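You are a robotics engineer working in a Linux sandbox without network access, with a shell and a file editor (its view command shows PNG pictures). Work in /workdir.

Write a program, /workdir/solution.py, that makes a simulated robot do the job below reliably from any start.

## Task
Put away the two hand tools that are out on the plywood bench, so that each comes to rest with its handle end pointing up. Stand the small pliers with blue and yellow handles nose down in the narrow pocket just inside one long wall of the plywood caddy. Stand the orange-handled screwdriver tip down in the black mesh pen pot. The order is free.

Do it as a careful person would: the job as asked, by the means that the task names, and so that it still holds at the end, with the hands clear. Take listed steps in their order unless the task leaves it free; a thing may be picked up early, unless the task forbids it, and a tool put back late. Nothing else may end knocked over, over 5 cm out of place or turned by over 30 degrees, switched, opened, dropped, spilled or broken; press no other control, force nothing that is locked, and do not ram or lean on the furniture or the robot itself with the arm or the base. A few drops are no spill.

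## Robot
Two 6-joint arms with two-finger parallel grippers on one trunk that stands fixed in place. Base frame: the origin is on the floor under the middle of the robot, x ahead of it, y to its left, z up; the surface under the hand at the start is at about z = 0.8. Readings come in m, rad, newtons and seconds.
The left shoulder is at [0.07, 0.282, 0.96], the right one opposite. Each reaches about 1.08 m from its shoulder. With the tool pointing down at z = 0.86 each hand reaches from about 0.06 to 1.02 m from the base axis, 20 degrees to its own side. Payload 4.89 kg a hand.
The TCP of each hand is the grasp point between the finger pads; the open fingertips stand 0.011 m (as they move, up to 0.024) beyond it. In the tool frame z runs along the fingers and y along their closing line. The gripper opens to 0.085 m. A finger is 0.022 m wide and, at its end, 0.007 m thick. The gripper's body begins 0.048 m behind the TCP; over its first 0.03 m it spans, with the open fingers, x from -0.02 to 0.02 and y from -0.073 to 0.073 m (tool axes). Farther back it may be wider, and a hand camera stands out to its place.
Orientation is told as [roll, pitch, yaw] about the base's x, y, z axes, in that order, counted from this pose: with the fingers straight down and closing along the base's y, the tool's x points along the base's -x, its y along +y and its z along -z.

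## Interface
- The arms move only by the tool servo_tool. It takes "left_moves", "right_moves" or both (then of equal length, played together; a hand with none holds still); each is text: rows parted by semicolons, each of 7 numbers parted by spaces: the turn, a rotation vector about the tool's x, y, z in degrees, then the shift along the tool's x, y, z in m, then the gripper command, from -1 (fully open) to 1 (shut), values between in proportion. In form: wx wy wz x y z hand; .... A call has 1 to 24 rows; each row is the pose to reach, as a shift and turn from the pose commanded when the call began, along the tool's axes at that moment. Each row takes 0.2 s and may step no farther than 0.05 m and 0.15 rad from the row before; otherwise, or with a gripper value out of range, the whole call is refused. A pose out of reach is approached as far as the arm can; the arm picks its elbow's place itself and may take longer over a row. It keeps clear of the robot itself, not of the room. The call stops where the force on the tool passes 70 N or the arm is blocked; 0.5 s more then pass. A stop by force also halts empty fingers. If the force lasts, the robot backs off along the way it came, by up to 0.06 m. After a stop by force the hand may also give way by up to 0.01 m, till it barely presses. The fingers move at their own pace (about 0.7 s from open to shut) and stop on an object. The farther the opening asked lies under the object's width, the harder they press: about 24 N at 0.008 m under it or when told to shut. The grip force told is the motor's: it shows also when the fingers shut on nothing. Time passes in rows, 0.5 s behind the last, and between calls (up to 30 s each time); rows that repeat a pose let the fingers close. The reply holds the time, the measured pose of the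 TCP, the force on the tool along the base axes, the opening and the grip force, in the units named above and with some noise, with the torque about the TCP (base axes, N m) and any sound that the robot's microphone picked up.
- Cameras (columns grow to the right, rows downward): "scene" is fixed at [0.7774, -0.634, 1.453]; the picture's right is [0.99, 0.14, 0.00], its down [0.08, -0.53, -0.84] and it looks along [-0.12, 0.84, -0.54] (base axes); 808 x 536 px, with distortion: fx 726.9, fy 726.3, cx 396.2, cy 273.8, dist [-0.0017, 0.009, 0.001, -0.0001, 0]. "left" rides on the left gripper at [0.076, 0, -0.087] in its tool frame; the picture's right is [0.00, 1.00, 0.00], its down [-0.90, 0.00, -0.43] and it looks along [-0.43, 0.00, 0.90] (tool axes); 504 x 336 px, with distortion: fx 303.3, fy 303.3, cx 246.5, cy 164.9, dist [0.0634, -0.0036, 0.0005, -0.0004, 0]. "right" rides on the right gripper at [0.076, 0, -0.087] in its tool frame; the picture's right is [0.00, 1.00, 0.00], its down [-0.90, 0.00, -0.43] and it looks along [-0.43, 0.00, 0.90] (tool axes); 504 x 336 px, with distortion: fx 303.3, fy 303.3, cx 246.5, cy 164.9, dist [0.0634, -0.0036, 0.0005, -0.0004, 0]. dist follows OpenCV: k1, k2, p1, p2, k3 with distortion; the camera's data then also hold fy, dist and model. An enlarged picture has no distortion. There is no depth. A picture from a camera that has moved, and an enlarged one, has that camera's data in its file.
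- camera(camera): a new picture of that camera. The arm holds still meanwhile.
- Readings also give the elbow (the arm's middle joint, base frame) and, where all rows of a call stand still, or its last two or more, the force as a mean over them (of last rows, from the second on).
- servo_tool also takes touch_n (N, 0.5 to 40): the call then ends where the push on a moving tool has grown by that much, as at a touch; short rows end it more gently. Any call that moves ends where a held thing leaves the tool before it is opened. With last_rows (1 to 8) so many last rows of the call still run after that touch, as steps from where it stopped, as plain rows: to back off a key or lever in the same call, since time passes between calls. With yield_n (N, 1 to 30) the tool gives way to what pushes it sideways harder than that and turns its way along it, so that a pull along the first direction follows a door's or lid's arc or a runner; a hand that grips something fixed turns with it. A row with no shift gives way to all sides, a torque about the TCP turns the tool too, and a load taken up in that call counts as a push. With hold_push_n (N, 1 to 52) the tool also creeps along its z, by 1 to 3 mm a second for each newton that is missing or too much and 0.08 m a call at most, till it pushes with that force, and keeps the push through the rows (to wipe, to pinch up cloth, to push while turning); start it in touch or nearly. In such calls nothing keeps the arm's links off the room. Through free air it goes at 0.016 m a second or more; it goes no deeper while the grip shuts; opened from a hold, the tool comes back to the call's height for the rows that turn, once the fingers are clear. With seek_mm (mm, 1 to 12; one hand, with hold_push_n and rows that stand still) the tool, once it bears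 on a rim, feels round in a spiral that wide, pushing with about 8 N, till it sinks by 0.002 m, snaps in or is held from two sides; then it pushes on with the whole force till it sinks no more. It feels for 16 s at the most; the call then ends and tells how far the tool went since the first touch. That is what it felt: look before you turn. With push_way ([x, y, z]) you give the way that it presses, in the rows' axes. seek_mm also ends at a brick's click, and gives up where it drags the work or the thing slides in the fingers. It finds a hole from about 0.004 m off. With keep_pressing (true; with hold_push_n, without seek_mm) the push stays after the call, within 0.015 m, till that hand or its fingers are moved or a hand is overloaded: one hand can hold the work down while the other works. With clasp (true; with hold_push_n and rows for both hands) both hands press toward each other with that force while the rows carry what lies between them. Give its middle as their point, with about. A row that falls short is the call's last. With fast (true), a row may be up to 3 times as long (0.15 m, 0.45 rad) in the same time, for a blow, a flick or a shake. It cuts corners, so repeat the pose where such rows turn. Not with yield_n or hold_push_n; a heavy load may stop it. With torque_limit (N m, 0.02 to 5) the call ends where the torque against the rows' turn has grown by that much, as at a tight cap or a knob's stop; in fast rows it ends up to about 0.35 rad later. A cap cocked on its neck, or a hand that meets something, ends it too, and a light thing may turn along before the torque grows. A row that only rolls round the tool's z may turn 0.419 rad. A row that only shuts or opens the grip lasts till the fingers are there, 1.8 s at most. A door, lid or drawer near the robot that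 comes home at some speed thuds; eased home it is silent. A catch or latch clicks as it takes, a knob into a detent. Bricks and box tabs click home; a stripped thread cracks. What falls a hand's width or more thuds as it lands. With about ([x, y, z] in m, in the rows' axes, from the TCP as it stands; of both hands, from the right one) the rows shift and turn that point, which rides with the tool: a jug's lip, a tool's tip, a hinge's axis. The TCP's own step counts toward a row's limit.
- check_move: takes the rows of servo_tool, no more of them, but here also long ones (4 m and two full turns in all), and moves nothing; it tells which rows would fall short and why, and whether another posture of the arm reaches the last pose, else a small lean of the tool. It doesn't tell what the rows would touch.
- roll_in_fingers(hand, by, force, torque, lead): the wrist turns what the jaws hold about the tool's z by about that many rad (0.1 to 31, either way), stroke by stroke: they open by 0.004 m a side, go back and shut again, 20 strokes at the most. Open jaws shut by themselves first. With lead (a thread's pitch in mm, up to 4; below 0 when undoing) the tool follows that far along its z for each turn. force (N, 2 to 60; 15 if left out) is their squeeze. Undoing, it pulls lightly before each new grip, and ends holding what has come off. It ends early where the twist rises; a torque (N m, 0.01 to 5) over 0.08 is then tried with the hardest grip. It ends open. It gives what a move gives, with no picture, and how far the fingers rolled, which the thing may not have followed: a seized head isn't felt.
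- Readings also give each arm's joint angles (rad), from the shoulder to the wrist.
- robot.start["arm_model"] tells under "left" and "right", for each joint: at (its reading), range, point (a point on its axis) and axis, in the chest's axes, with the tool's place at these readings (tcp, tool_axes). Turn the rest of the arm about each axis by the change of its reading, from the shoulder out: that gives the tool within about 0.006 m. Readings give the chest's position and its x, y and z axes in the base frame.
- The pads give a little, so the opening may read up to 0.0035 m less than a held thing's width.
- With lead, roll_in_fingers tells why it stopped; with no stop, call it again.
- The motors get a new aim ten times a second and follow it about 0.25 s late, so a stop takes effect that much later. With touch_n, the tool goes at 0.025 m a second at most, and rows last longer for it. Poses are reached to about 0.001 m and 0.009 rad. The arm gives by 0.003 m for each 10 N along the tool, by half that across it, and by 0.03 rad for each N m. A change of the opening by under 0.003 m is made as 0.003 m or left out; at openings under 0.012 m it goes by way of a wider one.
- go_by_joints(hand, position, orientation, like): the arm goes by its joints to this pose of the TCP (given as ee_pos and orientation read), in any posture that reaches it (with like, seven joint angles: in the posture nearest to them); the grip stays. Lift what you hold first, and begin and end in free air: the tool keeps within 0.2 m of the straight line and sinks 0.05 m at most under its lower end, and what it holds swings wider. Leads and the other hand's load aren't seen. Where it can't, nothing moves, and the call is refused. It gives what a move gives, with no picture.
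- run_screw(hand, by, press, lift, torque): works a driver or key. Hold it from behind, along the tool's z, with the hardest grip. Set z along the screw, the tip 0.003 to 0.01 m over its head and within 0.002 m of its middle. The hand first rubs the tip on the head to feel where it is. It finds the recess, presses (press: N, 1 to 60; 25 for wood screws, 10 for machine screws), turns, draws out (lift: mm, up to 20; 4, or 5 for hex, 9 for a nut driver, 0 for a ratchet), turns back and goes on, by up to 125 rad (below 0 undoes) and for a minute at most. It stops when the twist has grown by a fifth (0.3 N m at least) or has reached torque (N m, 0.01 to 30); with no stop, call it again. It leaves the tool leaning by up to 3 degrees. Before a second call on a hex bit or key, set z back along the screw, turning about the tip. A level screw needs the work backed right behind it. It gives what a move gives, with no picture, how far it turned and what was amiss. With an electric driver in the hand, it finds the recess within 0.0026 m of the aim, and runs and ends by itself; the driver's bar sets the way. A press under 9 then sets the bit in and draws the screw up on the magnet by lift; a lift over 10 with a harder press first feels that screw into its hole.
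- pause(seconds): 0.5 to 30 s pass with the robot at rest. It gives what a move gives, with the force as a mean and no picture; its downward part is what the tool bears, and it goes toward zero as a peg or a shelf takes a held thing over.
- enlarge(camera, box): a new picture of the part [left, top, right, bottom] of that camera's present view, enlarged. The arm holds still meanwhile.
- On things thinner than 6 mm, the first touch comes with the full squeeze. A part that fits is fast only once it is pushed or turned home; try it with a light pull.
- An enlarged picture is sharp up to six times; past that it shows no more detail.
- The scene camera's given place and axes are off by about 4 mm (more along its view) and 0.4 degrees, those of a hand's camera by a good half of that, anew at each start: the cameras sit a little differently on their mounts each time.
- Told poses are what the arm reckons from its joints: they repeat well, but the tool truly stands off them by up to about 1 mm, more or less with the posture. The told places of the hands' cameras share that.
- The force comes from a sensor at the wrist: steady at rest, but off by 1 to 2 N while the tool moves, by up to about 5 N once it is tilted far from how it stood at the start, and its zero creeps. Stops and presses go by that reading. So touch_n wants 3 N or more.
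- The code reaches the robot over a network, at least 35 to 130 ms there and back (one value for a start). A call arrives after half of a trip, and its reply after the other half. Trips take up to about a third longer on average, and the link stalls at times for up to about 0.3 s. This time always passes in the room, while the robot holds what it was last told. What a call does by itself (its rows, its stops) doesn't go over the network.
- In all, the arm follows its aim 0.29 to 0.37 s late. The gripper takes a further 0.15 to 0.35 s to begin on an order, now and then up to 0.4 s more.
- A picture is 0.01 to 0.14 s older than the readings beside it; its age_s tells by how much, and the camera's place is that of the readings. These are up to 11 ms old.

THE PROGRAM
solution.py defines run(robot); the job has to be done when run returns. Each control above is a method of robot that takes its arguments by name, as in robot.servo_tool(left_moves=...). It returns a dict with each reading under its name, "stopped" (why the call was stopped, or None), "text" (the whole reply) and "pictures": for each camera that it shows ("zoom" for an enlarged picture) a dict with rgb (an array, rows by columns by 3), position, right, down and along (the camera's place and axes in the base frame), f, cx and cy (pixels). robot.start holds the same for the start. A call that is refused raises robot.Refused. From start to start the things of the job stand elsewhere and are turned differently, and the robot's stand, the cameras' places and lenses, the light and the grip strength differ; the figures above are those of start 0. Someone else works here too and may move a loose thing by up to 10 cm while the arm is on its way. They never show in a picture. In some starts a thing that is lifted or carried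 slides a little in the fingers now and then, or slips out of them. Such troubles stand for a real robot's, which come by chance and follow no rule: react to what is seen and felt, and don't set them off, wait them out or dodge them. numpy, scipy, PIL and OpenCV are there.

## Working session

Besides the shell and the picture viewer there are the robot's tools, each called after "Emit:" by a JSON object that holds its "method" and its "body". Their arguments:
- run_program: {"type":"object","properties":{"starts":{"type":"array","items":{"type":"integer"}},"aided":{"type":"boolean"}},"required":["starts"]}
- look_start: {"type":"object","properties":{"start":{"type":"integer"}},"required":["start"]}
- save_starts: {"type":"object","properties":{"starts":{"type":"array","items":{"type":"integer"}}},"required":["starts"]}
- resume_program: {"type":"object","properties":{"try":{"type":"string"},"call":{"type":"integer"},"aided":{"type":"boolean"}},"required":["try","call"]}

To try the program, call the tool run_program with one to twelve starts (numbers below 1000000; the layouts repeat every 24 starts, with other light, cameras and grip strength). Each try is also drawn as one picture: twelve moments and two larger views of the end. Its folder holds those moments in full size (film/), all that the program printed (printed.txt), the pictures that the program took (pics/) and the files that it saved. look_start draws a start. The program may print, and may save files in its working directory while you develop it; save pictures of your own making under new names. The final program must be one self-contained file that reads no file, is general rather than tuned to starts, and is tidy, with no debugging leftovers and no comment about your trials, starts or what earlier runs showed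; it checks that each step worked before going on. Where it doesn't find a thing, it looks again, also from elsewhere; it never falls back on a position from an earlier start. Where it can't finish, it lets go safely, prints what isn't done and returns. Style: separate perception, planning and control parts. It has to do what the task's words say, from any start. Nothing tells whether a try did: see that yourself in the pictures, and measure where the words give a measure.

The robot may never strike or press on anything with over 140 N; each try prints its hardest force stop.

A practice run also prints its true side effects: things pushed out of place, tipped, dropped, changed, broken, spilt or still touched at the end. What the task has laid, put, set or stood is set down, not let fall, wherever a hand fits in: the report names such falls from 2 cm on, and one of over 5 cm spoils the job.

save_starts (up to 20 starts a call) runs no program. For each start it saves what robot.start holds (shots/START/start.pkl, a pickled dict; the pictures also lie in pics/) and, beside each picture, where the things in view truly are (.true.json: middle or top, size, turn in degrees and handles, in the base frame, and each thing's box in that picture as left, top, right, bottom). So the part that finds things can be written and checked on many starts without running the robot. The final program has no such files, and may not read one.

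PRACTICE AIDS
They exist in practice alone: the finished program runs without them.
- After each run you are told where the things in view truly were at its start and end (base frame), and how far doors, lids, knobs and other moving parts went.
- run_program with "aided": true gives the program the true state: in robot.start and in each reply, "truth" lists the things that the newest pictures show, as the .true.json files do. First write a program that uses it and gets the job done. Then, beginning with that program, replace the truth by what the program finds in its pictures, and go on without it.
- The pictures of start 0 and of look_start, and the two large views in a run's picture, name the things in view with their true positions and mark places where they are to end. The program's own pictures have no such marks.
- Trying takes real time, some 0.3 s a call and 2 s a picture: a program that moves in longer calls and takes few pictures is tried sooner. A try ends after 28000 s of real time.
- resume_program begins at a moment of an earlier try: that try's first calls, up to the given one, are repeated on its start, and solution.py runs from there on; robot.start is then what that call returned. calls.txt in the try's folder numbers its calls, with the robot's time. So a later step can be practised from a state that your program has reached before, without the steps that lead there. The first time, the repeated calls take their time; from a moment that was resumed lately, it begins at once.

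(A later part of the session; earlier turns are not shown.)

```bash
cd /workdir; wc -l src/*; cat src/a_geometry.py src/b_perception.py
```

```text
  201 src/a_geometry.py
  342 src/b_perception.py
  394 src/c_planning.py
  322 src/d_control.py
 1259 total
"""Put the pliers into the caddy's narrow pocket and the screwdriver into the pen pot.

The file has four parts: shared geometry and the things' shapes, perception, planning and control.
Poses are 4 x 4 matrices in the base frame; lengths are in m and angles in rad.
"""
import contextlib
import copy
import itertools
from dataclasses import dataclass

import cv2
import numpy as np
from scipy import ndimage
from scipy.spatial import cKDTree
from scipy.spatial.transform import Rotation

# ======================================================================================
# Geometry and shapes
# ======================================================================================

X, Y, Z = np.eye(3)
DEG = np.pi / 180
BENCH_Z = 0.8
HANDS = ("left", "right")
TOOL_DOWN = np.diag([-1.0, 1.0, -1.0])


def unit(v):
    v = np.asarray(v, float)
    return v / np.maximum(np.linalg.norm(v, axis=-1, keepdims=True), 1e-12)


def dot(a, b):
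    return np.sum(a * b, axis=-1)


def make_pose(rotation=np.eye(3), place=np.zeros(3)):
    rotation, place = np.asarray(rotation, float), np.asarray(place, float)
    pose = np.zeros(np.broadcast_shapes(rotation.shape[:-2], place.shape[:-1]) + (4, 4))
    pose[..., :3, :3], pose[..., :3, 3], pose[..., 3, 3] = rotation, place, 1
    return pose


def rotation_of(vector):
    vector = np.asarray(vector, float)
    return Rotation.from_rotvec(vector.reshape(-1, 3)).as_matrix().reshape(vector.shape + (3,))


def rotation_vector(pose):
    return Rotation.from_matrix(pose[..., :3, :3]).as_rotvec()


def shift(vector):
    return make_pose(place=vector)


def turn(axis, angle):
    return make_pose(rotation_of(np.asarray(angle, float)[..., None] * axis))


def inverse(pose):
    return np.linalg.inv(pose)


def transform(pose, points):
    """Points (M, 3) under one pose or under a stack of poses."""
    return points @ np.swapaxes(pose[..., :3, :3], -1, -2) + pose[..., None, :3, 3]


def gap_between(a, b):
    """Distance and angle between two poses."""
    step = inverse(a) @ b
    return np.linalg.norm(step[..., :3, 3], axis=-1), np.linalg.norm(rotation_vector(step), axis=-1)


def between(a, b, share):
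    """The poses these shares of the way from a to b."""
    share = np.asarray(share, float)[..., None]
    turned = a[:3, :3] @ rotation_of(share * rotation_vector(inverse(a) @ b))
    return make_pose(turned, (1 - share) * a[:3, 3] + share * b[:3, 3])


def displacement(spheres, a, b):
    """How far any of the spheres moves from one pose to the other."""
    return np.linalg.norm(transform(a, spheres[:, :3]) - transform(b, spheres[:, :3]), axis=1).max()


def signed_angle(a, b, axis):
    return np.arctan2(dot(np.cross(a, b), axis), dot(a, b) - dot(a, axis) * dot(b, axis))


def along(points, spacing):
    """Rows spread along a polyline whose first three columns are places."""
    points = np.asarray(points, float)
    length = np.r_[0, np.cumsum(np.linalg.norm(np.diff(points[:, :3], axis=0), axis=1))]
    stops = np.linspace(0, length[-1], max(2, int(np.ceil(length[-1] / spacing)) + 1))
    return np.stack([np.interp(stops, length, column) for column in points.T], axis=1)


def circle(radius, z, count):
    angle = np.arange(count) * 2 * np.pi / count
    return np.c_[radius * np.cos(angle), radius * np.sin(angle), np.full(count, z)]


def lattice(*axes):
    return np.stack(np.meshgrid(*axes, indexing="ij"), axis=-1).reshape(-1, len(axes))


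# A tool's frame has its origin at the working end and z toward the handle end; the pliers open
# along y. Tools are made of round parts: (colour, rows of x, y, z, radius).
PLIERS_PARTS = [("dark", [(0, 0, 0.002, 0.0035), (0, 0, 0.036, 0.0055)])] + [
    part for s in (-1, 1) for part in (
        ("dark", [(0, s * 0.0042, 0.0425, 0.003), (0, s * 0.0092, 0.0515, 0.003)]),
        ("yellow", [(0, s * 0.0105, 0.0525, 0.006), (0, s * 0.0158, 0.0665, 0.006),
                    (0, s * 0.0178, 0.078, 0.006), (0, s * 0.0179, 0.0905, 0.006)]),
        ("blue", [(0, s * 0.0178, 0.0905, 0.0058), (0, s * 0.0155, 0.1125, 0.0057)]))]
SCREWDRIVER_PARTS = [
    ("dark", [(0, 0, 0.002, 0.0027), (0, 0, 0.014, 0.0027)]),
    ("other", [(0, 0, 0.014, 0.003), (0, 0, 0.104, 0.003)]),
    ("orange", [(0, 0, 0.105, 0.0098), (0, 0, 0.111, 0.0118), (0, 0, 0.127, 0.011)]),
    ("dark", [(0, 0, 0.128, 0.011), (0, 0, 0.15, 0.0165), (0, 0, 0.186, 0.0165)]),
    ("orange", [(0, 0, 0.187, 0.0165), (0, 0, 0.199, 0.015), (0, 0, 0.203, 0.0097)])]

# The pot's origin is the middle of its foot.
POT_RADIUS, POT_INNER_RADIUS, POT_HEIGHT, POT_FLOOR = 0.040, 0.037, 0.098, 0.006

# The caddy's origin is on the bench under the middle of the narrow pocket, with x toward the far
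# long wall. A coiled lead stands on edge in the slot beside the pocket.
CADDY_HEIGHT, CADDY_FLOOR, CADDY_PLY = 0.066, 0.004, 0.0036
CADDY_X, CADDY_Y = (-0.0116, 0.1254), (-0.118, 0.182)
POCKET_HALF = (0.008, 0.025)
CADDY_DIVIDERS_Y = (-0.0485, -0.0268, 0.0268)
LEAD_CENTRE, LEAD_RADIUS, LEAD_THICKNESS = (0.056, -0.038, 0.066), 0.0555, 0.012


HAND_CAMERA = make_pose(np.c_[Y, unit([-0.9026, 0, -0.4304]), unit([-0.4304, 0, 0.9026])], [0.076, 0, -0.087])


def spheres_of(parts, spacing=0.004):
    """Rows of x, y, z, radius that fill round parts."""
    return np.vstack([along(rows, spacing) for _, rows in parts])


def with_radius(points, radius):
    return np.c_[points, np.full(len(points), radius)]


def pot_spheres():
    wall = [circle(POT_RADIUS - 0.002, z, 48) for z in np.linspace(0.002, POT_HEIGHT - 0.002, 20)]
    return with_radius(np.vstack(wall), 0.002)


def caddy_spheres():
    (front, back), (right, left) = CADDY_X, CADDY_Y
    outline = along([(front, right, 0), (front, left, 0), (back, left, 0), (back, right, 0), (front, right, 0)], 0.004)
    walls = [outline + z * Z for z in np.linspace(0, CADDY_HEIGHT, 12)]
    lid = lattice(np.arange(front, back, 0.005), np.arange(right, left, 0.005), [CADDY_HEIGHT])
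    return with_radius(np.vstack(walls + [lid]), 0.0)


def lead_spheres():
    return with_radius(circle(LEAD_RADIUS, 0, 90)[:, [0, 2, 1]] + LEAD_CENTRE, LEAD_THICKNESS / 2)


def moved_spheres(pose, spheres):
    return np.c_[transform(pose, spheres[:, :3]), spheres[:, 3]]


def swollen(spheres, margin):
    return spheres + [0, 0, 0, margin]


def read_pose(readings, hand):
    rotation = Rotation.from_euler("xyz", readings[hand + "_orientation"]).as_matrix() @ TOOL_DOWN
    return make_pose(rotation, readings[hand + "_ee_pos"])


@dataclass(eq=False)
class Thing:
    name: str
    spheres: np.ndarray


@dataclass(eq=False)
class Tool(Thing):
    home: Thing
    length: float
    width: float        # across the place where it is gripped
    play: float         # how far it may be out of line as it goes into its home
    lying: np.ndarray   # its pose flat on the bench: working end at the origin, x downward


def lying_pose(height, slope):
    return shift(height * Z) @ turn(Y, np.pi / 2 - slope)


POT = Thing("pen pot", pot_spheres())
CADDY = Thing("caddy", np.vstack([caddy_spheres(), lead_spheres()]))
PLIERS = Tool("pliers", spheres_of(PLIERS_PARTS), CADDY, 0.113, 0.0478, 0.002, lying_pose(0.0045, 1 * DEG))
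SCREWDRIVER = Tool("screwdriver", spheres_of(SCREWDRIVER_PARTS), POT, 0.204, 0.033, 0.006, lying_pose(0.0155, 0))
TOOLS = (PLIERS, SCREWDRIVER)


# ======================================================================================
# Perception
# ======================================================================================

SEARCH_X, SEARCH_Y = (0.2, 1.25), (-0.65, 0.65)
CAMERA_ERROR = 0.005
LEAST_SUPPORT, GOOD_SUPPORT, LEAST_EXTENT = 0.42, 0.72, 0.06


def ramp(value, low, high):
    return np.clip((value - low) / (high - low), 0, 1)


def colour_evidence(rgb):
    """For each colour, a picture of how well the pixels show it, from 0 to 1. The bench has rgb = 1."""
    r, g, b = cv2.split(cv2.GaussianBlur(rgb, (0, 0), 0.7))
    light = (r + g + b) / 3
    red, yellow = (r - g) / (light + 0.05), (g - b) / (light + 0.05)
    return {"blue": np.minimum(ramp(-red - yellow, 0.55, 0.95), ramp(-yellow, 0.3, 0.45)),
            "yellow": ramp(g - 1.45 * b, 0.04, 0.22),
            "orange": ramp(red - 0.25 * yellow, 0.13, 0.3),
            "dark": ramp(light, 0.75, 0.35) * ramp(yellow, 0.03, -0.1),
            "caddy": ramp(yellow, 0.12, 0.32),
            "lit": ramp(light, 0.3, 0.75),
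            "other": 1 - ramp(np.abs(red), 0.18, 0.1) * ramp(np.abs(yellow - 0.02), 0.2, 0.1) * ramp(light, 0.25, 0.4)}


class View:
    """One picture, freed of distortion, with its camera and with what else stands in it."""

    def __init__(self, picture, bench_colour=None):
        self.place = np.array(picture["position"])
        self.axes = np.array([picture["right"], picture["down"], picture["along"]]).T
        self.f, self.centre = picture["f"], np.array([picture["cx"], picture["cy"]])
        rgb = np.float32(picture["rgb"])
        self.shape = rgb.shape[:2]
        self.blocked = np.full(self.shape, np.inf, np.float32)
        if "dist" in picture:
            given, wanted = (np.array([[self.f, 0, self.centre[0]], [0, fy, self.centre[1]], [0, 0, 1]])
                             for fy in (picture["fy"], self.f))
            u, v = cv2.initUndistortRectifyMap(given, np.array(picture["dist"]), None, wanted, self.shape[::-1], cv2.CV_32FC1)
            rgb = cv2.remap(rgb, u, v, cv2.INTER_LINEAR, borderMode=cv2.BORDER_REPLICATE)
            self.blocked[~self.contains(np.dstack([u, v]))] = 0
        self.bench_colour = self.find_bench_colour(rgb) if bench_colour is None else bench_colour
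        self.evidence = colour_evidence(rgb / np.float32(self.bench_colour))

    def behind(self, spheres):
        """The same view, knowing that these spheres block the sight."""
        view, nearest = copy.copy(self), np.full(self.shape, np.inf, np.float32)
        pixels, depth = self.project(spheres[:, :3])
        radii = self.f * spheres[:, 3] * np.linalg.norm(spheres[:, :3] - self.place, axis=1) / np.maximum(depth, 0.01) ** 2
        for i in np.argsort(-depth):
            if depth[i] > 1.5 * spheres[i, 3] + 0.01:
                cv2.circle(nearest, np.int32(pixels[i] + 0.5), int(radii[i] + 0.5), depth[i], -1)
        view.blocked = np.minimum(self.blocked, nearest)
        return view

    def find_bench_colour(self, rgb):
        points = lattice(np.arange(0.4, 0.9, 0.01), np.arange(-0.25, 0.25, 0.01), [BENCH_Z])
        colours = np.stack([self.sample(channel, points, np.nan) for channel in cv2.split(rgb)], axis=1)
        wooden = colours[colours[:, 0] > 1.15 * colours[:, 2]]
        return np.median(wooden, axis=0) if len(wooden) > 50 else rgb.mean() * np.array([1.4, 1.2, 0.9])

    def project(self, points):
        local = (points - self.place) @ self.axes
        depth = local[..., 2]
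        return self.f * local[..., :2] / np.maximum(depth, 0.005)[..., None] + self.centre, depth

    def rays(self, pixels):
        """The ways from the camera to points at a depth of 1."""
        return np.c_[(pixels - self.centre) / self.f, np.ones(len(pixels))] @ self.axes.T

    def contains(self, pixels):
        return np.all((pixels >= 0) & (pixels <= np.array(self.shape[::-1]) - 1), axis=-1)

    def sample(self, image, points, unseen):
        """The image's values at points in space; unseen for those that are hidden or out of sight."""
        pixels, depth = self.project(points)
        inside = self.contains(pixels) & (depth > 0.02)
        column, row = np.moveaxis(np.int32(pixels + 0.5) * inside[..., None], -1, 0)
        return np.where(inside & (depth < self.blocked[row, column]), image[row, column], unseen)


@dataclass
class Appearance:
    """How a thing is recognised."""
    pieces: list    # convex pieces to draw it with: (colour, corners)
    marks: list     # (colour, weight, points) to search by; the very first point is searched for alone
    rests: list     # its poses at rest on the bench
    step: float     # of the search grid
    turns: int      # directions tried at each place


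def round_pieces(parts):
    pieces = []
    for colour, rows in parts:
        rows = np.array(rows, float)
        ways = unit(np.gradient(rows[:, :3], axis=0))
        rings = [row[:3] + circle(row[3], 0, 12) @ np.array([X, np.cross(way, X), way]) for row, way in zip(rows, ways)]
        pieces += [(colour, np.vstack(pair)) for pair in zip(rings, rings[1:])]
    return pieces


def tool_marks(parts, weights):
    return [(colour, weight, np.vstack([along(rows, 0.015)[::-1, :3] * [1, 1, 0.97] + 0.002 * Z
                                        for name, rows in parts if name == colour]))
            for colour, weight in weights.items()]


def pot_appearance():
    rim = [np.vstack([circle(radius, z, 24) for radius in (POT_RADIUS - 0.003, POT_RADIUS)
                      for z in (POT_HEIGHT - 0.003, POT_HEIGHT)]).reshape(4, 24, 3)[:, [i - 1, i]].reshape(-1, 3)
           for i in range(24)]
    foot = np.vstack([circle(POT_RADIUS, z, 24) for z in (0, POT_FLOOR)])
    marks = [("dark", 0.7, np.vstack([POT_FLOOR * Z, circle(0.018, POT_FLOOR, 5), circle(0.033, POT_FLOOR, 12)])),
             ("dark", 0.15, circle(POT_RADIUS, POT_HEIGHT, 16)),
             ("dark", -0.7, np.vstack([circle(POT_RADIUS + 0.012, z, 16) for z in (0, POT_HEIGHT)]))]
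    return Appearance([("dark", corners) for corners in rim + [foot]], marks, [np.eye(4)], 0.005, 1)


def caddy_appearance():
    (front, back), (right, left), ply, top = CADDY_X, CADDY_Y, CADDY_PLY, [CADDY_HEIGHT]
    burnt = [lattice([back - ply, back], CADDY_Y, top), lattice(POCKET_HALF[0] + np.array([0, ply]), CADDY_DIVIDERS_Y[1:], top)]
    burnt += [lattice([front + ply, back], [y - ply / 2, y + ply / 2], top)
              for y in (right + ply / 2, left - ply / 2, *CADDY_DIVIDERS_Y)]
    pieces = [("caddy", lattice(CADDY_X, CADDY_Y, [0, CADDY_HEIGHT])), ("lit", lattice([front, front + ply], CADDY_Y, top))]
    xs, ys = np.linspace(front + 0.01, back - 0.01, 3), np.linspace(right + 0.012, left - 0.012, 7)
    around = np.vstack([lattice([front - 0.025], ys, [0]), lattice([back + 0.02], ys, top),
                        lattice(xs, [right - 0.025, left + 0.025], [0, CADDY_HEIGHT])])
    marks = [("caddy", 1.0, np.vstack([(front, 0.03, CADDY_HEIGHT / 2), lattice(xs, ys, [0.01, CADDY_HEIGHT - 0.01])])),
             ("caddy", -0.7, around), ("dark", 0.15, lead_spheres()[10:36:3, :3])]
    return Appearance(pieces + [(None, corners) for corners in burnt], marks, [np.eye(4)], 0.012, 48)


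APPEARANCES = {
    PLIERS: Appearance(round_pieces(PLIERS_PARTS), tool_marks(PLIERS_PARTS, {"blue": 0.45, "yellow": 0.4, "dark": 0.15}),
                       [np.eye(4), PLIERS.lying], 0.004, 36),
    SCREWDRIVER: Appearance(round_pieces(SCREWDRIVER_PARTS),
                            tool_marks(SCREWDRIVER_PARTS, {"orange": 0.5, "dark": 0.3, "other": 0.2}),
                            [SCREWDRIVER.lying], 0.005, 72),
    POT: pot_appearance(),
    CADDY: caddy_appearance()}


def mark_score(marks, poses, views):
    """How well each pose explains the pictures, from the colours at the marks."""
    score = 1.0
    for colour, weight, points in marks:
        placed = transform(poses, points)
        shown = np.mean([view.sample(view.evidence[colour], placed, 0.2).mean(axis=-1) for view in views], axis=0)
        score = score * (0.03 + (shown if weight > 0 else 1 - shown)) ** abs(weight)
    return score


def resting_poses(thing, views):
    """Poses at rest on the bench, at the places where the pictures show the thing's first colour."""
    look = APPEARANCES[thing]
    colour, _, (anchor, *_) = look.marks[0]
    grid = lattice(np.arange(*SEARCH_X, look.step), np.arange(*SEARCH_Y, look.step), [BENCH_Z])
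    poses = []
    for rest in look.rests:
        point = transform(rest, anchor[None])[0]
        promise = sum(view.sample(view.evidence[colour], grid + point[2] * Z, 0.1) for view in views)
        places = grid[np.argsort(-promise)[:15000 // look.turns]]
        turned = turn(Z, np.arange(look.turns) * 2 * np.pi / look.turns) @ shift(-point * (X + Y)) @ rest
        poses.append((shift(places)[:, None] @ turned).reshape(-1, 4, 4))
    return np.concatenate(poses)


def likeliest(thing, poses, views, count):
    """The few poses that explain the pictures best and lie well apart."""
    score = mark_score(APPEARANCES[thing].marks, poses, views)
    ends = transform(poses, thing.spheres[[0, -1], :3])
    best = []
    while len(best) < count and score.max() > 0.2:
        best.append(poses[score.argmax()])
        score[np.linalg.norm(ends - ends[score.argmax()], axis=-1).max(axis=1) < 0.04] = 0
    return best


def outline(thing, pose, view, offset):
    """The visible borders of the thing's colours, drawn at a pose: (colour, pixels, outward normals, depths)."""
    pieces = [(colour, *view.project(transform(pose, corners))) for colour, corners in APPEARANCES[thing].pieces]
    pieces = sorted((piece for piece in pieces if piece[2].min() > 0.02), key=lambda piece: -piece[2].max())
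    drawn = np.zeros(view.shape, np.uint8)
    for number, (_, pixels, _) in enumerate(pieces, 1):
        cv2.fillConvexPoly(drawn, cv2.convexHull(np.int32(16 * (pixels + offset))), number, shift=4)
    depth = np.array([0] + [piece[2].mean() for piece in pieces], np.float32)[drawn]
    hidden = cv2.dilate(np.uint8(view.blocked <= depth), np.ones((7, 7)), borderValue=1)
    for colour in sorted({piece[0] for piece in pieces if piece[0]}):
        mask = np.uint8([False] + [piece[0] == colour for piece in pieces])[drawn]
        row, column = np.nonzero(mask > np.maximum(cv2.erode(mask, np.uint8([[0, 1, 0], [1, 1, 1], [0, 1, 0]])), hidden))
        if len(row) >= 10:
            smooth = cv2.GaussianBlur(np.float32(mask), (0, 0), 1.5)
            inward = np.c_[smooth[row, column + 1] - smooth[row, column - 1], smooth[row + 1, column] - smooth[row - 1, column]]
            yield colour, np.c_[column, row].astype(float), -unit(inward), depth[row, column]


def edge_offsets(image, pixels, normals, reach):
    """How far outward of each pixel the image falls off most steeply, within reach pixels, and how steeply."""
    step = max(reach / 10, 0.75)
    stops = np.arange(-int(reach / step) - 2, int(reach / step) + 3) * step
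    where = np.float32(pixels[:, None] + stops[:, None] * normals[:, None])
    values = cv2.remap(image, where, None, cv2.INTER_LINEAR, borderMode=cv2.BORDER_REPLICATE)
    fall, stops = values[:, :-4] + values[:, 1:-3] - values[:, 3:-1] - values[:, 4:], stops[2:-2]
    peak = (fall * (1 - 0.5 * (stops / reach) ** 2)).argmax(axis=1)
    near = np.maximum(fall - 0.5 * fall[np.arange(len(peak)), peak, None], 0) * (np.abs(stops - stops[peak, None]) < 2.5 * step)
    return near @ stops / (near.sum(axis=1) + 1e-9), fall[np.arange(len(peak)), peak] / 2


@dataclass
class Fit:
    pose: np.ndarray
    support: float      # the share of its visible outline that the pictures bear out
    extent: float       # the length of that outline, over all pictures


def refine(thing, pose, views, pivot, spread, reach=0.01):
    """Fit the thing's outline to the colour edges in the views.

    spread tells how far the pose may be off: turns about the axes of the pose pivot, then shifts along them.
    A single view gives the pose as its camera sees it; of several, each may shift by its mounting error.
    """
    change = np.zeros(6 + 2 * len(views))
    stiffness = np.diag(1 / np.r_[spread, np.full(2 * len(views), CAMERA_ERROR if len(views) > 1 else 1e-6)] ** 2)
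    scales = [view.f / max(view.project(transform(pose, thing.spheres[:, :3]))[1].mean(), 0.03) for view in views]
    moved = pose
    for span in np.geomspace(reach, 0.0015, 7):
        slopes, errors, weights, noises = [], [], [], []
        for k, (view, scale) in enumerate(zip(views, scales)):
            offset = scale * change[6 + 2 * k:8 + 2 * k]
            for colour, pixels, normals, depth in outline(thing, moved, view, offset):
                found, fall = edge_offsets(view.evidence[colour], pixels, normals, max(span * scale, 3))
                rays = view.rays(pixels - offset)
                pull = (normals @ view.axes.T[:2] - dot(normals, rays @ view.axes[:, :2])[:, None] * view.axes[:, 2])
                pull = pull * (view.f / scale / depth)[:, None] @ pivot[:3, :3]
                slope = np.zeros((len(pixels), len(change)))
                slope[:, :3] = np.cross(transform(inverse(pivot), view.place + rays * depth[:, None]) - change[3:6], pull)
                slope[:, 3:6], slope[:, 6 + 2 * k:8 + 2 * k] = pull, normals
                slopes.append(slope)
                errors.append(found / scale)
                weights.append(np.c_[ramp(fall, 0.1, 0.4), np.full(len(pixels), 1 / scale)])
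                noises.append(np.full(len(pixels), 0.0004 + 0.7 / scale))
        if not slopes:
            return Fit(pose, 0.0, 0.0)
        slope, error, (trust, length), noise = np.vstack(slopes), np.concatenate(errors), np.vstack(weights).T, np.concatenate(noises)
        step = np.zeros(len(change))
        for _ in range(4):
            weight = trust * length * (15 * len(views) / length.sum()) / noise ** 2 / (1 + ((error - slope @ step) / (noise + span / 4)) ** 2) ** 2
            step = np.linalg.solve((slope.T * weight) @ slope + stiffness, slope.T @ (weight * error) - stiffness @ change)
        change += step
        moved = pivot @ make_pose(rotation_of(change[:3]), change[3:6]) @ inverse(pivot) @ pose
    borne_out = trust * (np.abs(error - slope @ step) < 0.0007 + 1.5 * noise)
    return Fit(moved, float(borne_out @ length / length.sum()), float(length.sum()))


def middle_of(thing, pose):
    return transform(pose, thing.spheres[:, :3]).mean(axis=0)


def best_fit(fits):
    """The best supported of the fits, which are made only until one is convincing; None if none will do."""
    best = None
    for fit in fits:
        if fit.support > (best.support if best else LEAST_SUPPORT) and fit.extent > LEAST_EXTENT:
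            best = fit
            if fit.support > GOOD_SUPPORT:
                break
    return best


def refine_resting(thing, pose, views):
    return refine(thing, pose, views, shift(middle_of(thing, pose)), [1e-4, 1e-4, 20 * DEG, 0.02, 0.02, 1e-5])


def refine_freely(thing, pose, views):
    return refine(thing, pose, views, shift(middle_of(thing, pose)), [15 * DEG] * 3 + [0.015] * 3)


def find_on_bench(thing, views):
    guesses = likeliest(thing, resting_poses(thing, views), views, 4)
    return best_fit(refine_resting(thing, pose, views) for pose in guesses)


def find_among(thing, poses, views):
    return best_fit(refine_freely(thing, pose, views) for pose in likeliest(thing, poses, views, 3))


def find_again(thing, pose, views):
    """A thing that should still be at about this pose."""
    on_bench = any(np.allclose(pose[2], rest[2] + [0, 0, 0, BENCH_Z], atol=0.001) for rest in APPEARANCES[thing].rests)
    return best_fit([(refine_resting if on_bench else refine_freely)(thing, pose, views)])


def find_in_hand(tool, hand_pose, held, views):
    """A tool that was last at the pose held in the hand's frame, and may have slid."""
    slides = [np.eye(4)] + [slide for s in (-1, 1) for slide in (
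        turn(Y, s * 14 * DEG), turn(held[:3, 2], s * 14 * DEG), shift(s * 0.01 * held[:3, 2]))]
    spread = [8 * DEG, 15 * DEG, 8 * DEG, 0.006, 0.004, 0.006]
    return best_fit(refine(tool, hand_pose @ slide @ held, views, hand_pose, spread, 0.006) for slide in slides)


def find_pocket(caddy, view):
    """The caddy as one camera sees it from close above."""
    view = view.behind(swollen(moved_spheres(caddy, lead_spheres()), 0.002))
    spread = [0.2 * DEG, 0.2 * DEG, 3 * DEG, 0.01, 0.01, 0.003]
    nudges = [(0, 0, 0), (0.01, 0, 0), (-0.01, 0, 0), (0, 0.01, 0), (0, -0.01, 0)]
    return best_fit(refine(CADDY, shift(nudge) @ caddy, [view], shift(middle_of(CADDY, caddy)), spread) for nudge in nudges)


def is_home(tool, pose, home):
    """Whether the tool stands in its home, working end down and well inside."""
    local = inverse(home) @ pose
    rim = CADDY_HEIGHT if tool is PLIERS else POT_HEIGHT
    if local[2, 2] < np.cos(45 * DEG) or local[2, 3] > 0.4 * rim:
        return False
    at_rim = local[:2, 3] + local[:2, 2] * (rim - local[2, 3]) / local[2, 2]
    if tool is PLIERS:
        return bool(np.all(np.abs(at_rim) < np.add(POCKET_HALF, 0.008)))
    return bool(np.linalg.norm(at_rim) < POT_RADIUS + 0.004)


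def find_clutter(views, known):
    """Spheres that cover whatever may stand on the bench besides the known spheres: all the columns
    behind which no view sees bare bench."""
    known = swollen(np.vstack(known + [[0, 0, 0, 0]]), 0.012)
    views = [view.behind(known) for view in views]
    xs, ys, zs = np.arange(*SEARCH_X, 0.008), np.arange(*SEARCH_Y, 0.008), BENCH_Z + np.arange(0.003, 0.1, 0.01)
    points = lattice(xs, ys, zs).reshape(len(xs), len(ys), len(zs), 3)
    shown = np.array([view.sample(cv2.dilate(cv2.medianBlur(view.evidence["other"], 3), np.ones((3, 3))), points, np.nan)
                      for view in views])
    solid = np.cumprod(~np.any(shown < 0.3, axis=0), axis=-1, dtype=bool)
    bench = np.zeros(solid.shape[:2], np.uint8)
    bare = np.argwhere(ndimage.binary_opening(~solid[..., 0], iterations=3))
    if len(bare):
        cv2.fillConvexPoly(bench, cv2.convexHull(np.int32(bare[:, ::-1])), 1)
    standing = solid[..., 0] & np.any(shown[..., 0] > 0.5, axis=0) & ndimage.binary_erosion(bench, iterations=3)
    standing &= cKDTree(known[:, :2]).query(points[:, :, 0, :2])[0] > 0.02
    solid &= ndimage.binary_opening(standing, np.ones((2, 2)))[..., None]
    return with_radius(points[solid & ~ndimage.binary_erosion(solid)], 0.005)
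```

```bash
cd /workdir; cat src/c_planning.py
```

```text
# ======================================================================================
# Planning
# ======================================================================================

FULL_OPENING, RELEASE_PLAY = 0.085, 0.008


def fingertip_reach(opening):
    """How far the fingertips stand beyond the TCP."""
    return float(np.interp(opening, [0, 0.03, 0.05, 0.07, 0.085], [0.024, 0.0235, 0.0213, 0.0168, 0.011]))


def hand_spheres(opening):
    """Spheres in the tool frame that cover the fingers, the gripper's body and the camera."""
    half, tip = opening / 2, fingertip_reach(opening)
    rows = [along([(0, 0, -0.092, 0.041), (0, 0, -0.15, 0.041)], 0.02),
            along([(0.035, 0, -0.125, 0.012), (0.075, 0, -0.107, 0.012)], 0.02),
            [(0.083, 0, -0.102, 0.026), (-0.038, 0, -0.095, 0.022), (-0.038, 0, -0.118, 0.022)]]
    for s in (-1, 1):
        pad = lattice([-0.007, 0, 0.007], [s * (half + 0.0035)], [tip - 0.004])
        back = lattice([-0.005, 0.005], [s * (half + 0.0065)], tip - np.array([0.013, 0.022, 0.031]))
        rows += [with_radius(pad, 0.0042), with_radius(back, 0.007)]
        for x in (-0.007, 0.007):
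            rows += [along([(x, s * (half + 0.018), tip - 0.047, 0.014), (x, s * 0.056, tip - 0.1, 0.014)], 0.018),
                     along([(x, s * (half + 0.012), tip - 0.05, 0.013), (x, s * 0.015, -0.066, 0.014)], 0.02)[1:]]
    return np.vstack(rows)


class Arm:
    """Kinematics of one arm, in the posture family that it starts in."""

    def __init__(self, start, hand):
        model = start["arm_model"][hand]
        self.joints = [i for i, (low, high) in enumerate(model["range"]) if low < high]
        chest = make_pose(np.transpose(start["chest axes"]), start["chest position"])
        self.at = np.array(model["at"])[self.joints]
        self.limits = np.array(model["range"])[self.joints]
        self.points = transform(chest, np.array(model["point"])[self.joints])
        self.axes = unit(np.array(model["axis"])[self.joints] @ chest[:3, :3].T)
        self.home = read_pose(start, hand)
        _, shoulder, elbow, wrist1, wrist2, flange = self.points
        self.wrist = wrist2 + self.axes[4] * dot(flange - wrist2, self.axes[4])
        inward = self.axes[1] * dot(shoulder - elbow, self.axes[1])
        links = [(1, shoulder, elbow + inward, 0.062), (2, elbow, wrist1, 0.05),
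                 (3, wrist1 - 0.015 * unit(wrist2 - wrist1), wrist2, 0.046),
                 (4, wrist2 - 0.015 * unit(self.wrist - wrist2), self.wrist, 0.046),
                 (4, self.wrist + 0.015 * unit(self.wrist - flange), flange, 0.044)]
        self.links = [(joint, with_radius(along([a, b], 0.04), radius)) for joint, a, b, radius in links]

    def link_poses(self, q):
        """For postures (N, 6), each link's displacement from the start posture."""
        poses, total = [], np.eye(4)
        for axis, point, angle in zip(self.axes, self.points, (q - self.at).T):
            total = total @ shift(point) @ turn(axis, angle) @ shift(-point)
            poses.append(total)
        return poses

    def tool_poses(self, q):
        return self.link_poses(q)[-1] @ self.home

    def spheres(self, q):
        """Centres (N, M, 3) and radii of the spheres that cover the arm, and the joint that carries each."""
        poses = self.link_poses(q)
        centres = np.concatenate([transform(poses[joint], rows[:, :3]) for joint, rows in self.links], axis=1)
        radii = np.concatenate([rows[:, 3] for _, rows in self.links])
        return centres, radii, np.concatenate([np.full(len(rows), joint) for joint, rows in self.links])

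    def postures(self, poses):
        """Joint angles (N, 6) for tool poses (N, 4, 4), and which of them are usable."""
        base, shoulder, elbow, wrist1 = self.points[:4]
        lift, bend, roll = self.axes[1], self.axes[4], self.axes[5]
        moved = poses @ inverse(self.home)
        wrist = transform(moved, self.wrist[None])[:, 0]

        def plane_angle(point):
            reach = point - base
            offset = dot(self.wrist - base, lift) / np.hypot(reach[..., 0], reach[..., 1])
            return np.arctan2(reach[..., 1], reach[..., 0]) + np.arccos(np.clip(offset, -1, 1))

        def in_plane(v):
            return v - lift * dot(v, lift)[..., None]

        pan = plane_angle(wrist) - plane_angle(self.wrist)
        unpanned = shift(base) @ turn(Z, -pan) @ shift(-base) @ moved
        wrist, new_roll = transform(unpanned, self.wrist[None])[:, 0], unpanned[:, :3, :3] @ roll
        new_bend = unit(np.cross(lift, new_roll)) * np.sign(dot(bend, np.cross(lift, roll)))
        pitch = signed_angle(bend, new_bend, lift)
        pitched = rotation_of(pitch[:, None] * lift)
        upper, fore = in_plane(elbow - shoulder), in_plane(wrist1 - elbow)
        goal = in_plane(wrist - pitched @ (self.wrist - wrist1) - shoulder)
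        cosine = (dot(goal, goal) - upper @ upper - fore @ fore) / (2 * np.linalg.norm(upper) * np.linalg.norm(fore))
        start_fold = signed_angle(upper, fore, lift)
        fold = np.sign(start_fold) * np.arccos(np.clip(cosine, -1, 1)) - start_fold
        rise = signed_angle(upper + rotation_of(fold[:, None] * lift) @ fore, goal, lift)
        q = self.at + np.c_[pan * self.axes[0, 2], rise, fold, (pitch - rise - fold) * dot(self.axes[3], lift),
                            signed_angle(pitched @ roll, new_roll, new_bend),
                            -signed_angle(bend, np.einsum("nij,ni->nj", unpanned[:, :3, :3], new_bend), roll)]
        middle = self.limits.mean(axis=1)
        q = (q - middle + np.pi) % (2 * np.pi) - np.pi + middle
        inside = np.all((q > self.limits[:, 0] + 0.04) & (q < self.limits[:, 1] - 0.04), axis=1)
        regular = (cosine < np.cos(0.2)) & (np.abs(dot(new_roll, lift)) < np.cos(0.3))
        return q, inside & regular


class Space:
    """What one arm has to keep clear of: the bench, the wall side, things, and the rest of the robot."""

    FAR = 0.03
    WALL_FITTINGS, SHELF_DEPTH, SHELF_Z = 0.03, 0.26, 1.2
    STAND_FRONT = 0.2

    def __init__(self, arm, obstacles, wall):
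        """obstacles: arrays of spheres. wall: a pose on the wall's face with x into the wall."""
        self.arm, self.wall = arm, wall
        self.obstacles = [(cKDTree(s[:, :3]), s[:, 3]) for s in obstacles if len(s)]

    def beside(self, spheres):
        """The same space with one more obstacle."""
        space = Space(self.arm, [spheres], self.wall)
        space.obstacles += self.obstacles
        return space

    def distance(self, centres, radii):
        """Free distance, FAR at the most, round each of the spheres (N, M, 3), apart from the bench."""
        radii = np.broadcast_to(radii, centres.shape[:2])
        before_wall = dot(self.wall[:3, 3] - centres, self.wall[:3, 0])
        shelf = np.maximum(before_wall - self.SHELF_DEPTH, self.SHELF_Z - centres[..., 2])
        stand = np.maximum(centres[..., 0] - self.STAND_FRONT, centres[..., 2] - BENCH_Z)
        free = np.minimum(np.minimum.reduce([before_wall - self.WALL_FITTINGS, shelf, stand]) - radii, self.FAR)
        for tree, sizes in self.obstacles:
            reach = radii + sizes.max() + self.FAR
            near = np.all((centres > tree.mins - reach[..., None]) & (centres < tree.maxes + reach[..., None]), axis=-1)
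            if near.any():
                apart, nearest = tree.query(centres[near], distance_upper_bound=reach[near].max())
                free[near] = np.minimum(free[near], apart - radii[near] - np.r_[sizes, 0][nearest])
        return free

    def clearance(self, poses, opening, load=None):
        """Least free distance at each tool pose, -inf where out of reach. load: spheres in the tool frame."""
        q, usable = self.arm.postures(poses)
        result = np.full(len(poses), -np.inf)
        if not usable.any():
            return result
        hand = hand_spheres(opening)
        links, link_radii, joint = self.arm.spheres(q[usable])
        carried = hand if load is None else np.vstack([hand, load])
        centres = np.concatenate([links, transform(poses[usable], carried[:, :3])], axis=1)
        radii = np.r_[link_radii, carried[:, 3]]
        free = self.distance(centres, radii).min(axis=1)
        # Fingertips and tools are meant to come down to the bench; everything else stays above it.
        bench = (centres[..., 2] - BENCH_Z - radii + np.where(radii < 0.02, 0.003, -0.005))
        bench[:, len(link_radii) + len(hand):] += 0.004
        bulky = len(link_radii) + np.flatnonzero(carried[:, 3] > 0.015)
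        inner = np.flatnonzero(joint <= 2)
        own = np.linalg.norm(centres[:, bulky, None] - centres[:, None, inner], axis=-1) - radii[bulky, None] - radii[inner]
        result[usable] = np.minimum.reduce([free, 3 * bench.min(axis=1), own.min(axis=(1, 2)) - 0.015])
        return result

    def path_clearance(self, path, opening, load=None):
        """Clearance along a path; -inf throughout if the joints would have to jump."""
        q, usable = self.arm.postures(path)
        if not usable[1:].all() or np.abs(np.diff(q, axis=0)).max() > 0.5:
            return np.full(len(path) - 1, -np.inf)
        return self.clearance(path[1:], opening, load)


def straight(a, b, count=12):
    return between(a, b, np.linspace(0, 1, count))


def crossings(arm, a, b, count=50):
    """Ways from one tool pose to another as (penalty, path): turning about the vertical in either sense,
    which keeps a hanging load upright, and joint by joint."""
    t = np.linspace(0, 1, count)[:, None]
    _, _, z, w = Rotation.from_matrix(b[:3, :3] @ a[:3, :3].T).as_quat()
    twist = (2 * np.arctan2(z, w) + np.pi) % (2 * np.pi) - np.pi
    for yaw in (twist, twist - np.copysign(2 * np.pi, twist)):
        swing = straight(a, make_pose(rotation_of(-yaw * Z) @ b[:3, :3], b[:3, 3]), count)
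        yield 0.2 * abs(yaw), make_pose(rotation_of(t * yaw * Z) @ swing[:, :3, :3], swing[:, :3, 3])
    (qa, qb), _ = arm.postures(np.array([a, b]))
    path = arm.tool_poses((1 - t) * qa + t * qb)
    yield 2.5, path @ straight(inverse(path[0]) @ a, inverse(path[-1]) @ b, count)


def departures(arm, pose):
    """Ways from a pose up and toward the arm's base, where there is more room to turn, as (penalty, path)."""
    t = np.linspace(0, np.pi / 2, 14)[:, None]
    back = unit((arm.points[0] - pose[:3, 3]) * (X + Y))
    for up, inward in ((0, 0), (0.04, 0), (0.03, 0.06), (0.09, 0), (0.09, 0.07), (0.09, 0.17), (0.16, 0.1),
                       (0.14, 0.3), (0.14, -0.1)):
        yield 2 * (up + abs(inward)), shift(up * np.sin(t) * Z + inward * (1 - np.cos(t)) * back) @ pose


def plan_route(space, a, b, opening, load=None):
    """The cheapest clear path from a to b and its cost, or (None, inf)."""
    first, last = space.clearance(np.array([a, b]), opening, load)
    if last < 0:
        return None, np.inf
    needed = max(min(first - 0.001, last - 0.002, 0.008), -0.05)

    def cost_of(path):
        free = space.path_clearance(path, opening, load)
        length = np.sum(gap_between(path[:-1], path[1:]) * np.array([[1], [0.15]]), axis=0)
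        return np.inf if free.min() < needed else 1500 * np.sum(np.maximum(0.022 - free, 0) * length)

    ends = [[(penalty + (cost_of(path) if penalty else 0), path) for penalty, path in departures(space.arm, pose)]
            for pose in (a, b)]
    best, least = None, np.inf
    for (cost_a, leave), (cost_b, arrive) in sorted(itertools.product(*ends), key=lambda pair: pair[0][0] + pair[1][0]):
        if cost_a + cost_b >= least:
            break
        for penalty, path in crossings(space.arm, leave[-1], arrive[-1]):
            cost = cost_a + cost_b + penalty
            cost += cost_of(path) if cost < least else 0
            if cost < least:
                best, least = np.concatenate([leave, path, arrive[::-1]]), cost
    return best, least


def is_upright(pose):
    return pose[2, 2] > 0.7


@dataclass
class Grip:
    """A way to hold a tool: the fingers close across it, at a slant to its length."""
    in_tool: np.ndarray     # the hand's pose in the tool's frame
    opening: float          # on the way in
    penalty: float


def make_grip(tool, pose, slant, height, camera_on_top, play, penalty):
    """slant is the angle between the fingers and the tool's length, height the grip's distance from its working end."""
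    finger = np.array([np.sin(slant), 0, -np.cos(slant)])
    side = np.array([np.cos(slant), 0, np.sin(slant)]) * (1 if camera_on_top else -1)
    bite = 0.009
    if not is_upright(pose):
        room = transform(pose, height * Z[None])[0, 2] - BENCH_Z - (0.0015 if tool is PLIERS else 0.003)
        bite = min(0.012, (room - 0.011 * abs(np.cos(slant))) / np.sin(slant))
    place = height * Z + (bite - fingertip_reach(tool.width)) * finger
    return Grip(make_pose(np.c_[side, np.cross(finger, side), finger], place), tool.width + play, penalty)


def grips(tool, pose):
    if tool is PLIERS:
        height = 0.094 if is_upright(pose) else 0.092
        options = [(slant, height, True, abs(slant - 42) / 25) for slant in range(30, 65, 4)]
        plays = (0.024, 0.014)
    else:
        options = [(slant, height, on_top, abs(slant - 65) / 30 + abs(height - 0.155) * 40 + (0 if on_top else 1.5))
                   for slant in range(45, 110, 10) for height in (0.14, 0.155, 0.17) for on_top in (True, False)]
        plays = (0.026, 0.012)
    return [make_grip(tool, pose, slant * DEG, height, on_top, play, penalty + 60 * (plays[0] - play))
            for slant, height, on_top, penalty in options for play in plays]


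def pick_poses(pose, grip):
    """The hand before the tool, on it, and having lifted it."""
    on = pose @ grip.in_tool
    away = unit(-on[:3, 2] + (0 if is_upright(pose) else 1) * Z)
    return np.array([shift(0.055 * away) @ on, on, shift(0.03 * Z) @ on])


def seats(tool, home):
    """Poses of the tool as it stands in its home."""
    if tool is PLIERS:
        # They lean a little along the pocket, away from the coiled lead.
        return (home @ shift([0, -0.003, CADDY_FLOOR]) @ turn(X, -5 * DEG))[None]
    lean = 17 * DEG
    foot = POT_INNER_RADIUS - 0.009 - (POT_HEIGHT - POT_FLOOR) * np.tan(lean)
    return shift(home[:3, 3]) @ turn(Z, np.arange(-180, 180, 12) * DEG) @ shift([foot, 0, POT_FLOOR]) @ turn(Y, lean)


def spare_places(tool):
    """Poses of the tool lying just above the middle of the bench."""
    places = lattice(np.arange(0.5, 0.85, 0.08), np.arange(-0.24, 0.25, 0.08), [BENCH_Z + 0.015])
    lying = turn(Z, np.arange(8) * np.pi / 4) @ tool.lying @ shift(-tool.length / 2 * Z)
    return (shift(places)[:, None] @ lying).reshape(-1, 4, 4)


def entry_height(tool):
    """How far above its seat the tool hangs just clear of its home."""
    return CADDY_HEIGHT - CADDY_FLOOR + 0.014 if tool is PLIERS else POT_HEIGHT - POT_FLOOR + 0.02


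def place_poses(on, height):
    """For hand poses at the seat: the hand above it, half way down, there, and drawn back."""
    back = shift(-0.05 * unit(on[..., :3, 2] - 0.3 * Z))
    return np.stack([shift(height * Z) @ on, shift(height / 2 * Z) @ on, on, back @ on], axis=-3)


def crowding(free):
    return np.where(free < 0, np.inf, 150 * np.maximum(0.015 - free, 0))


def strain(arm, poses):
    """A penalty for postures near the end of the arm's reach or of its joints' ranges."""
    q, _ = arm.postures(poses)
    room = np.minimum(q - arm.limits[:, 0], arm.limits[:, 1] - q)
    return 3 * np.maximum(0.45 - room[:, 2], 0) + 2 * np.maximum(0.2 - room.min(axis=1), 0) + np.cos(q[:, 4]) ** 2


def load_of(tool, held):
    return moved_spheres(held, tool.spheres[::3])


def place_costs(space, tool, held, targets, height):
    """For each target pose of the tool, the cost of bringing it there from above and of letting go."""
    poses = place_poses(targets @ inverse(held), height)
    free = space.clearance(poses.reshape(-1, 4, 4), tool.width + RELEASE_PLAY).reshape(len(poses), -1)
    hanging = space.clearance(poses[:, 0], tool.width, load_of(tool, held))
    roll = space.arm.postures(poses.reshape(-1, 4, 4))[0][:, 5].reshape(len(poses), -1)
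    cost = crowding(np.minimum(free.min(axis=1) + 0.001, hanging)) + strain(space.arm, poses[:, 0])
    return np.where(np.ptp(roll, axis=1) < 1, cost, np.inf)


def travel_costs(arm, start, goals):
    return 0.3 * np.abs(arm.postures(goals)[0] - arm.postures(start[None])[0]).max(axis=1)


def plan_carry(space, start, tool, held, targets, height):
    """The number of the best target pose for a held tool and the path to above it, or (None, None)."""
    entries = shift(height * Z) @ targets @ inverse(held)
    costs = place_costs(space, tool, held, targets, height) + travel_costs(space.arm, start, entries)
    for number in np.argsort(costs)[:min(8, np.isfinite(costs).sum())]:
        path, _ = plan_route(space, start, entries[number], tool.width, load_of(tool, held))
        if path is not None:
            return number, path
    return None, None


@dataclass
class Pick:
    hand: str
    pose: np.ndarray    # of the tool, in the one of its like-looking poses that the grip refers to
    grip: Grip
    cost: float
    route: np.ndarray = None


def like_poses(tool, pose):
    return [pose, pose @ turn(Z, np.pi)] if is_upright(pose) else [pose]


def pick_clearance(space, tool, pose, grip):
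    poses = pick_poses(pose, grip)
    path = np.concatenate([poses[:1], straight(poses[0], poses[1], 5), poses[2:]])
    return min(space.path_clearance(path, grip.opening).min(), space.clearance(poses[1:2], tool.width)[0] + 0.002)


def plan_pick(spaces, starts, tool, pose, targets, height):
    """The best hand and grip to take the tool with and bring it to one of the target poses, or None."""
    options = []
    for hand, space in spaces.items():
        onward = {}
        for variant, grip in itertools.product(like_poses(tool, pose), grips(tool, pose)):
            free = pick_clearance(space, tool, variant, grip)
            if free < 0.001:
                continue
            key, poses = grip.in_tool.tobytes(), pick_poses(variant, grip)
            if key not in onward:
                onward[key] = place_costs(space, tool, inverse(grip.in_tool), targets, height)
            entries = shift(height * Z) @ targets @ grip.in_tool
            costs = onward[key] + travel_costs(space.arm, poses[2], entries)
            cost = costs.min() + grip.penalty + crowding(free) + strain(space.arm, poses).max()
            if np.isfinite(cost):
                options.append((Pick(hand, variant, grip, cost), poses, entries[costs.argmin()]))
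    picks = []
    for pick, (before, _, lifted), entry in sorted(options, key=lambda option: option[0].cost)[:30]:
        space = spaces[pick.hand]
        pick.route, coming = plan_route(space.beside(moved_spheres(pose, tool.spheres)), starts[pick.hand], before,
                                        pick.grip.opening)
        if pick.route is not None:
            going = plan_route(space, lifted, entry, tool.width, load_of(tool, inverse(pick.grip.in_tool)))[1]
            pick.cost += 0.1 * coming + 0.3 * going
            picks += [pick] if np.isfinite(going) else []
        if len(picks) == 6:
            break
    return min(picks, key=lambda pick: pick.cost, default=None)


# Where a hand's camera looks from and what it looks at, for the left hand; the right one is its mirror image.
# The first is where the hands wait: high up at their own side.
VIEWPOINTS = [((0.36, 0.42, 1.25), (0.75, 0.0, 0.85)), ((0.58, 0.24, 1.22), (0.76, 0.06, 0.8)),
              ((0.45, 0.3, 1.25), (0.52, 0.14, 0.8))]


def viewing_pose(arm, viewpoint):
    place, point = np.array(viewpoint) * [1, np.sign(arm.points[0, 1]), 1]
    ahead = unit(point - place)
    down = unit(X + Z - ahead * dot(X + Z, ahead)) if place[0] > 0.4 else unit(Z - ahead * dot(Z, ahead))
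    return make_pose(np.c_[np.cross(down, ahead), down, ahead], place) @ inverse(HAND_CAMERA)
```

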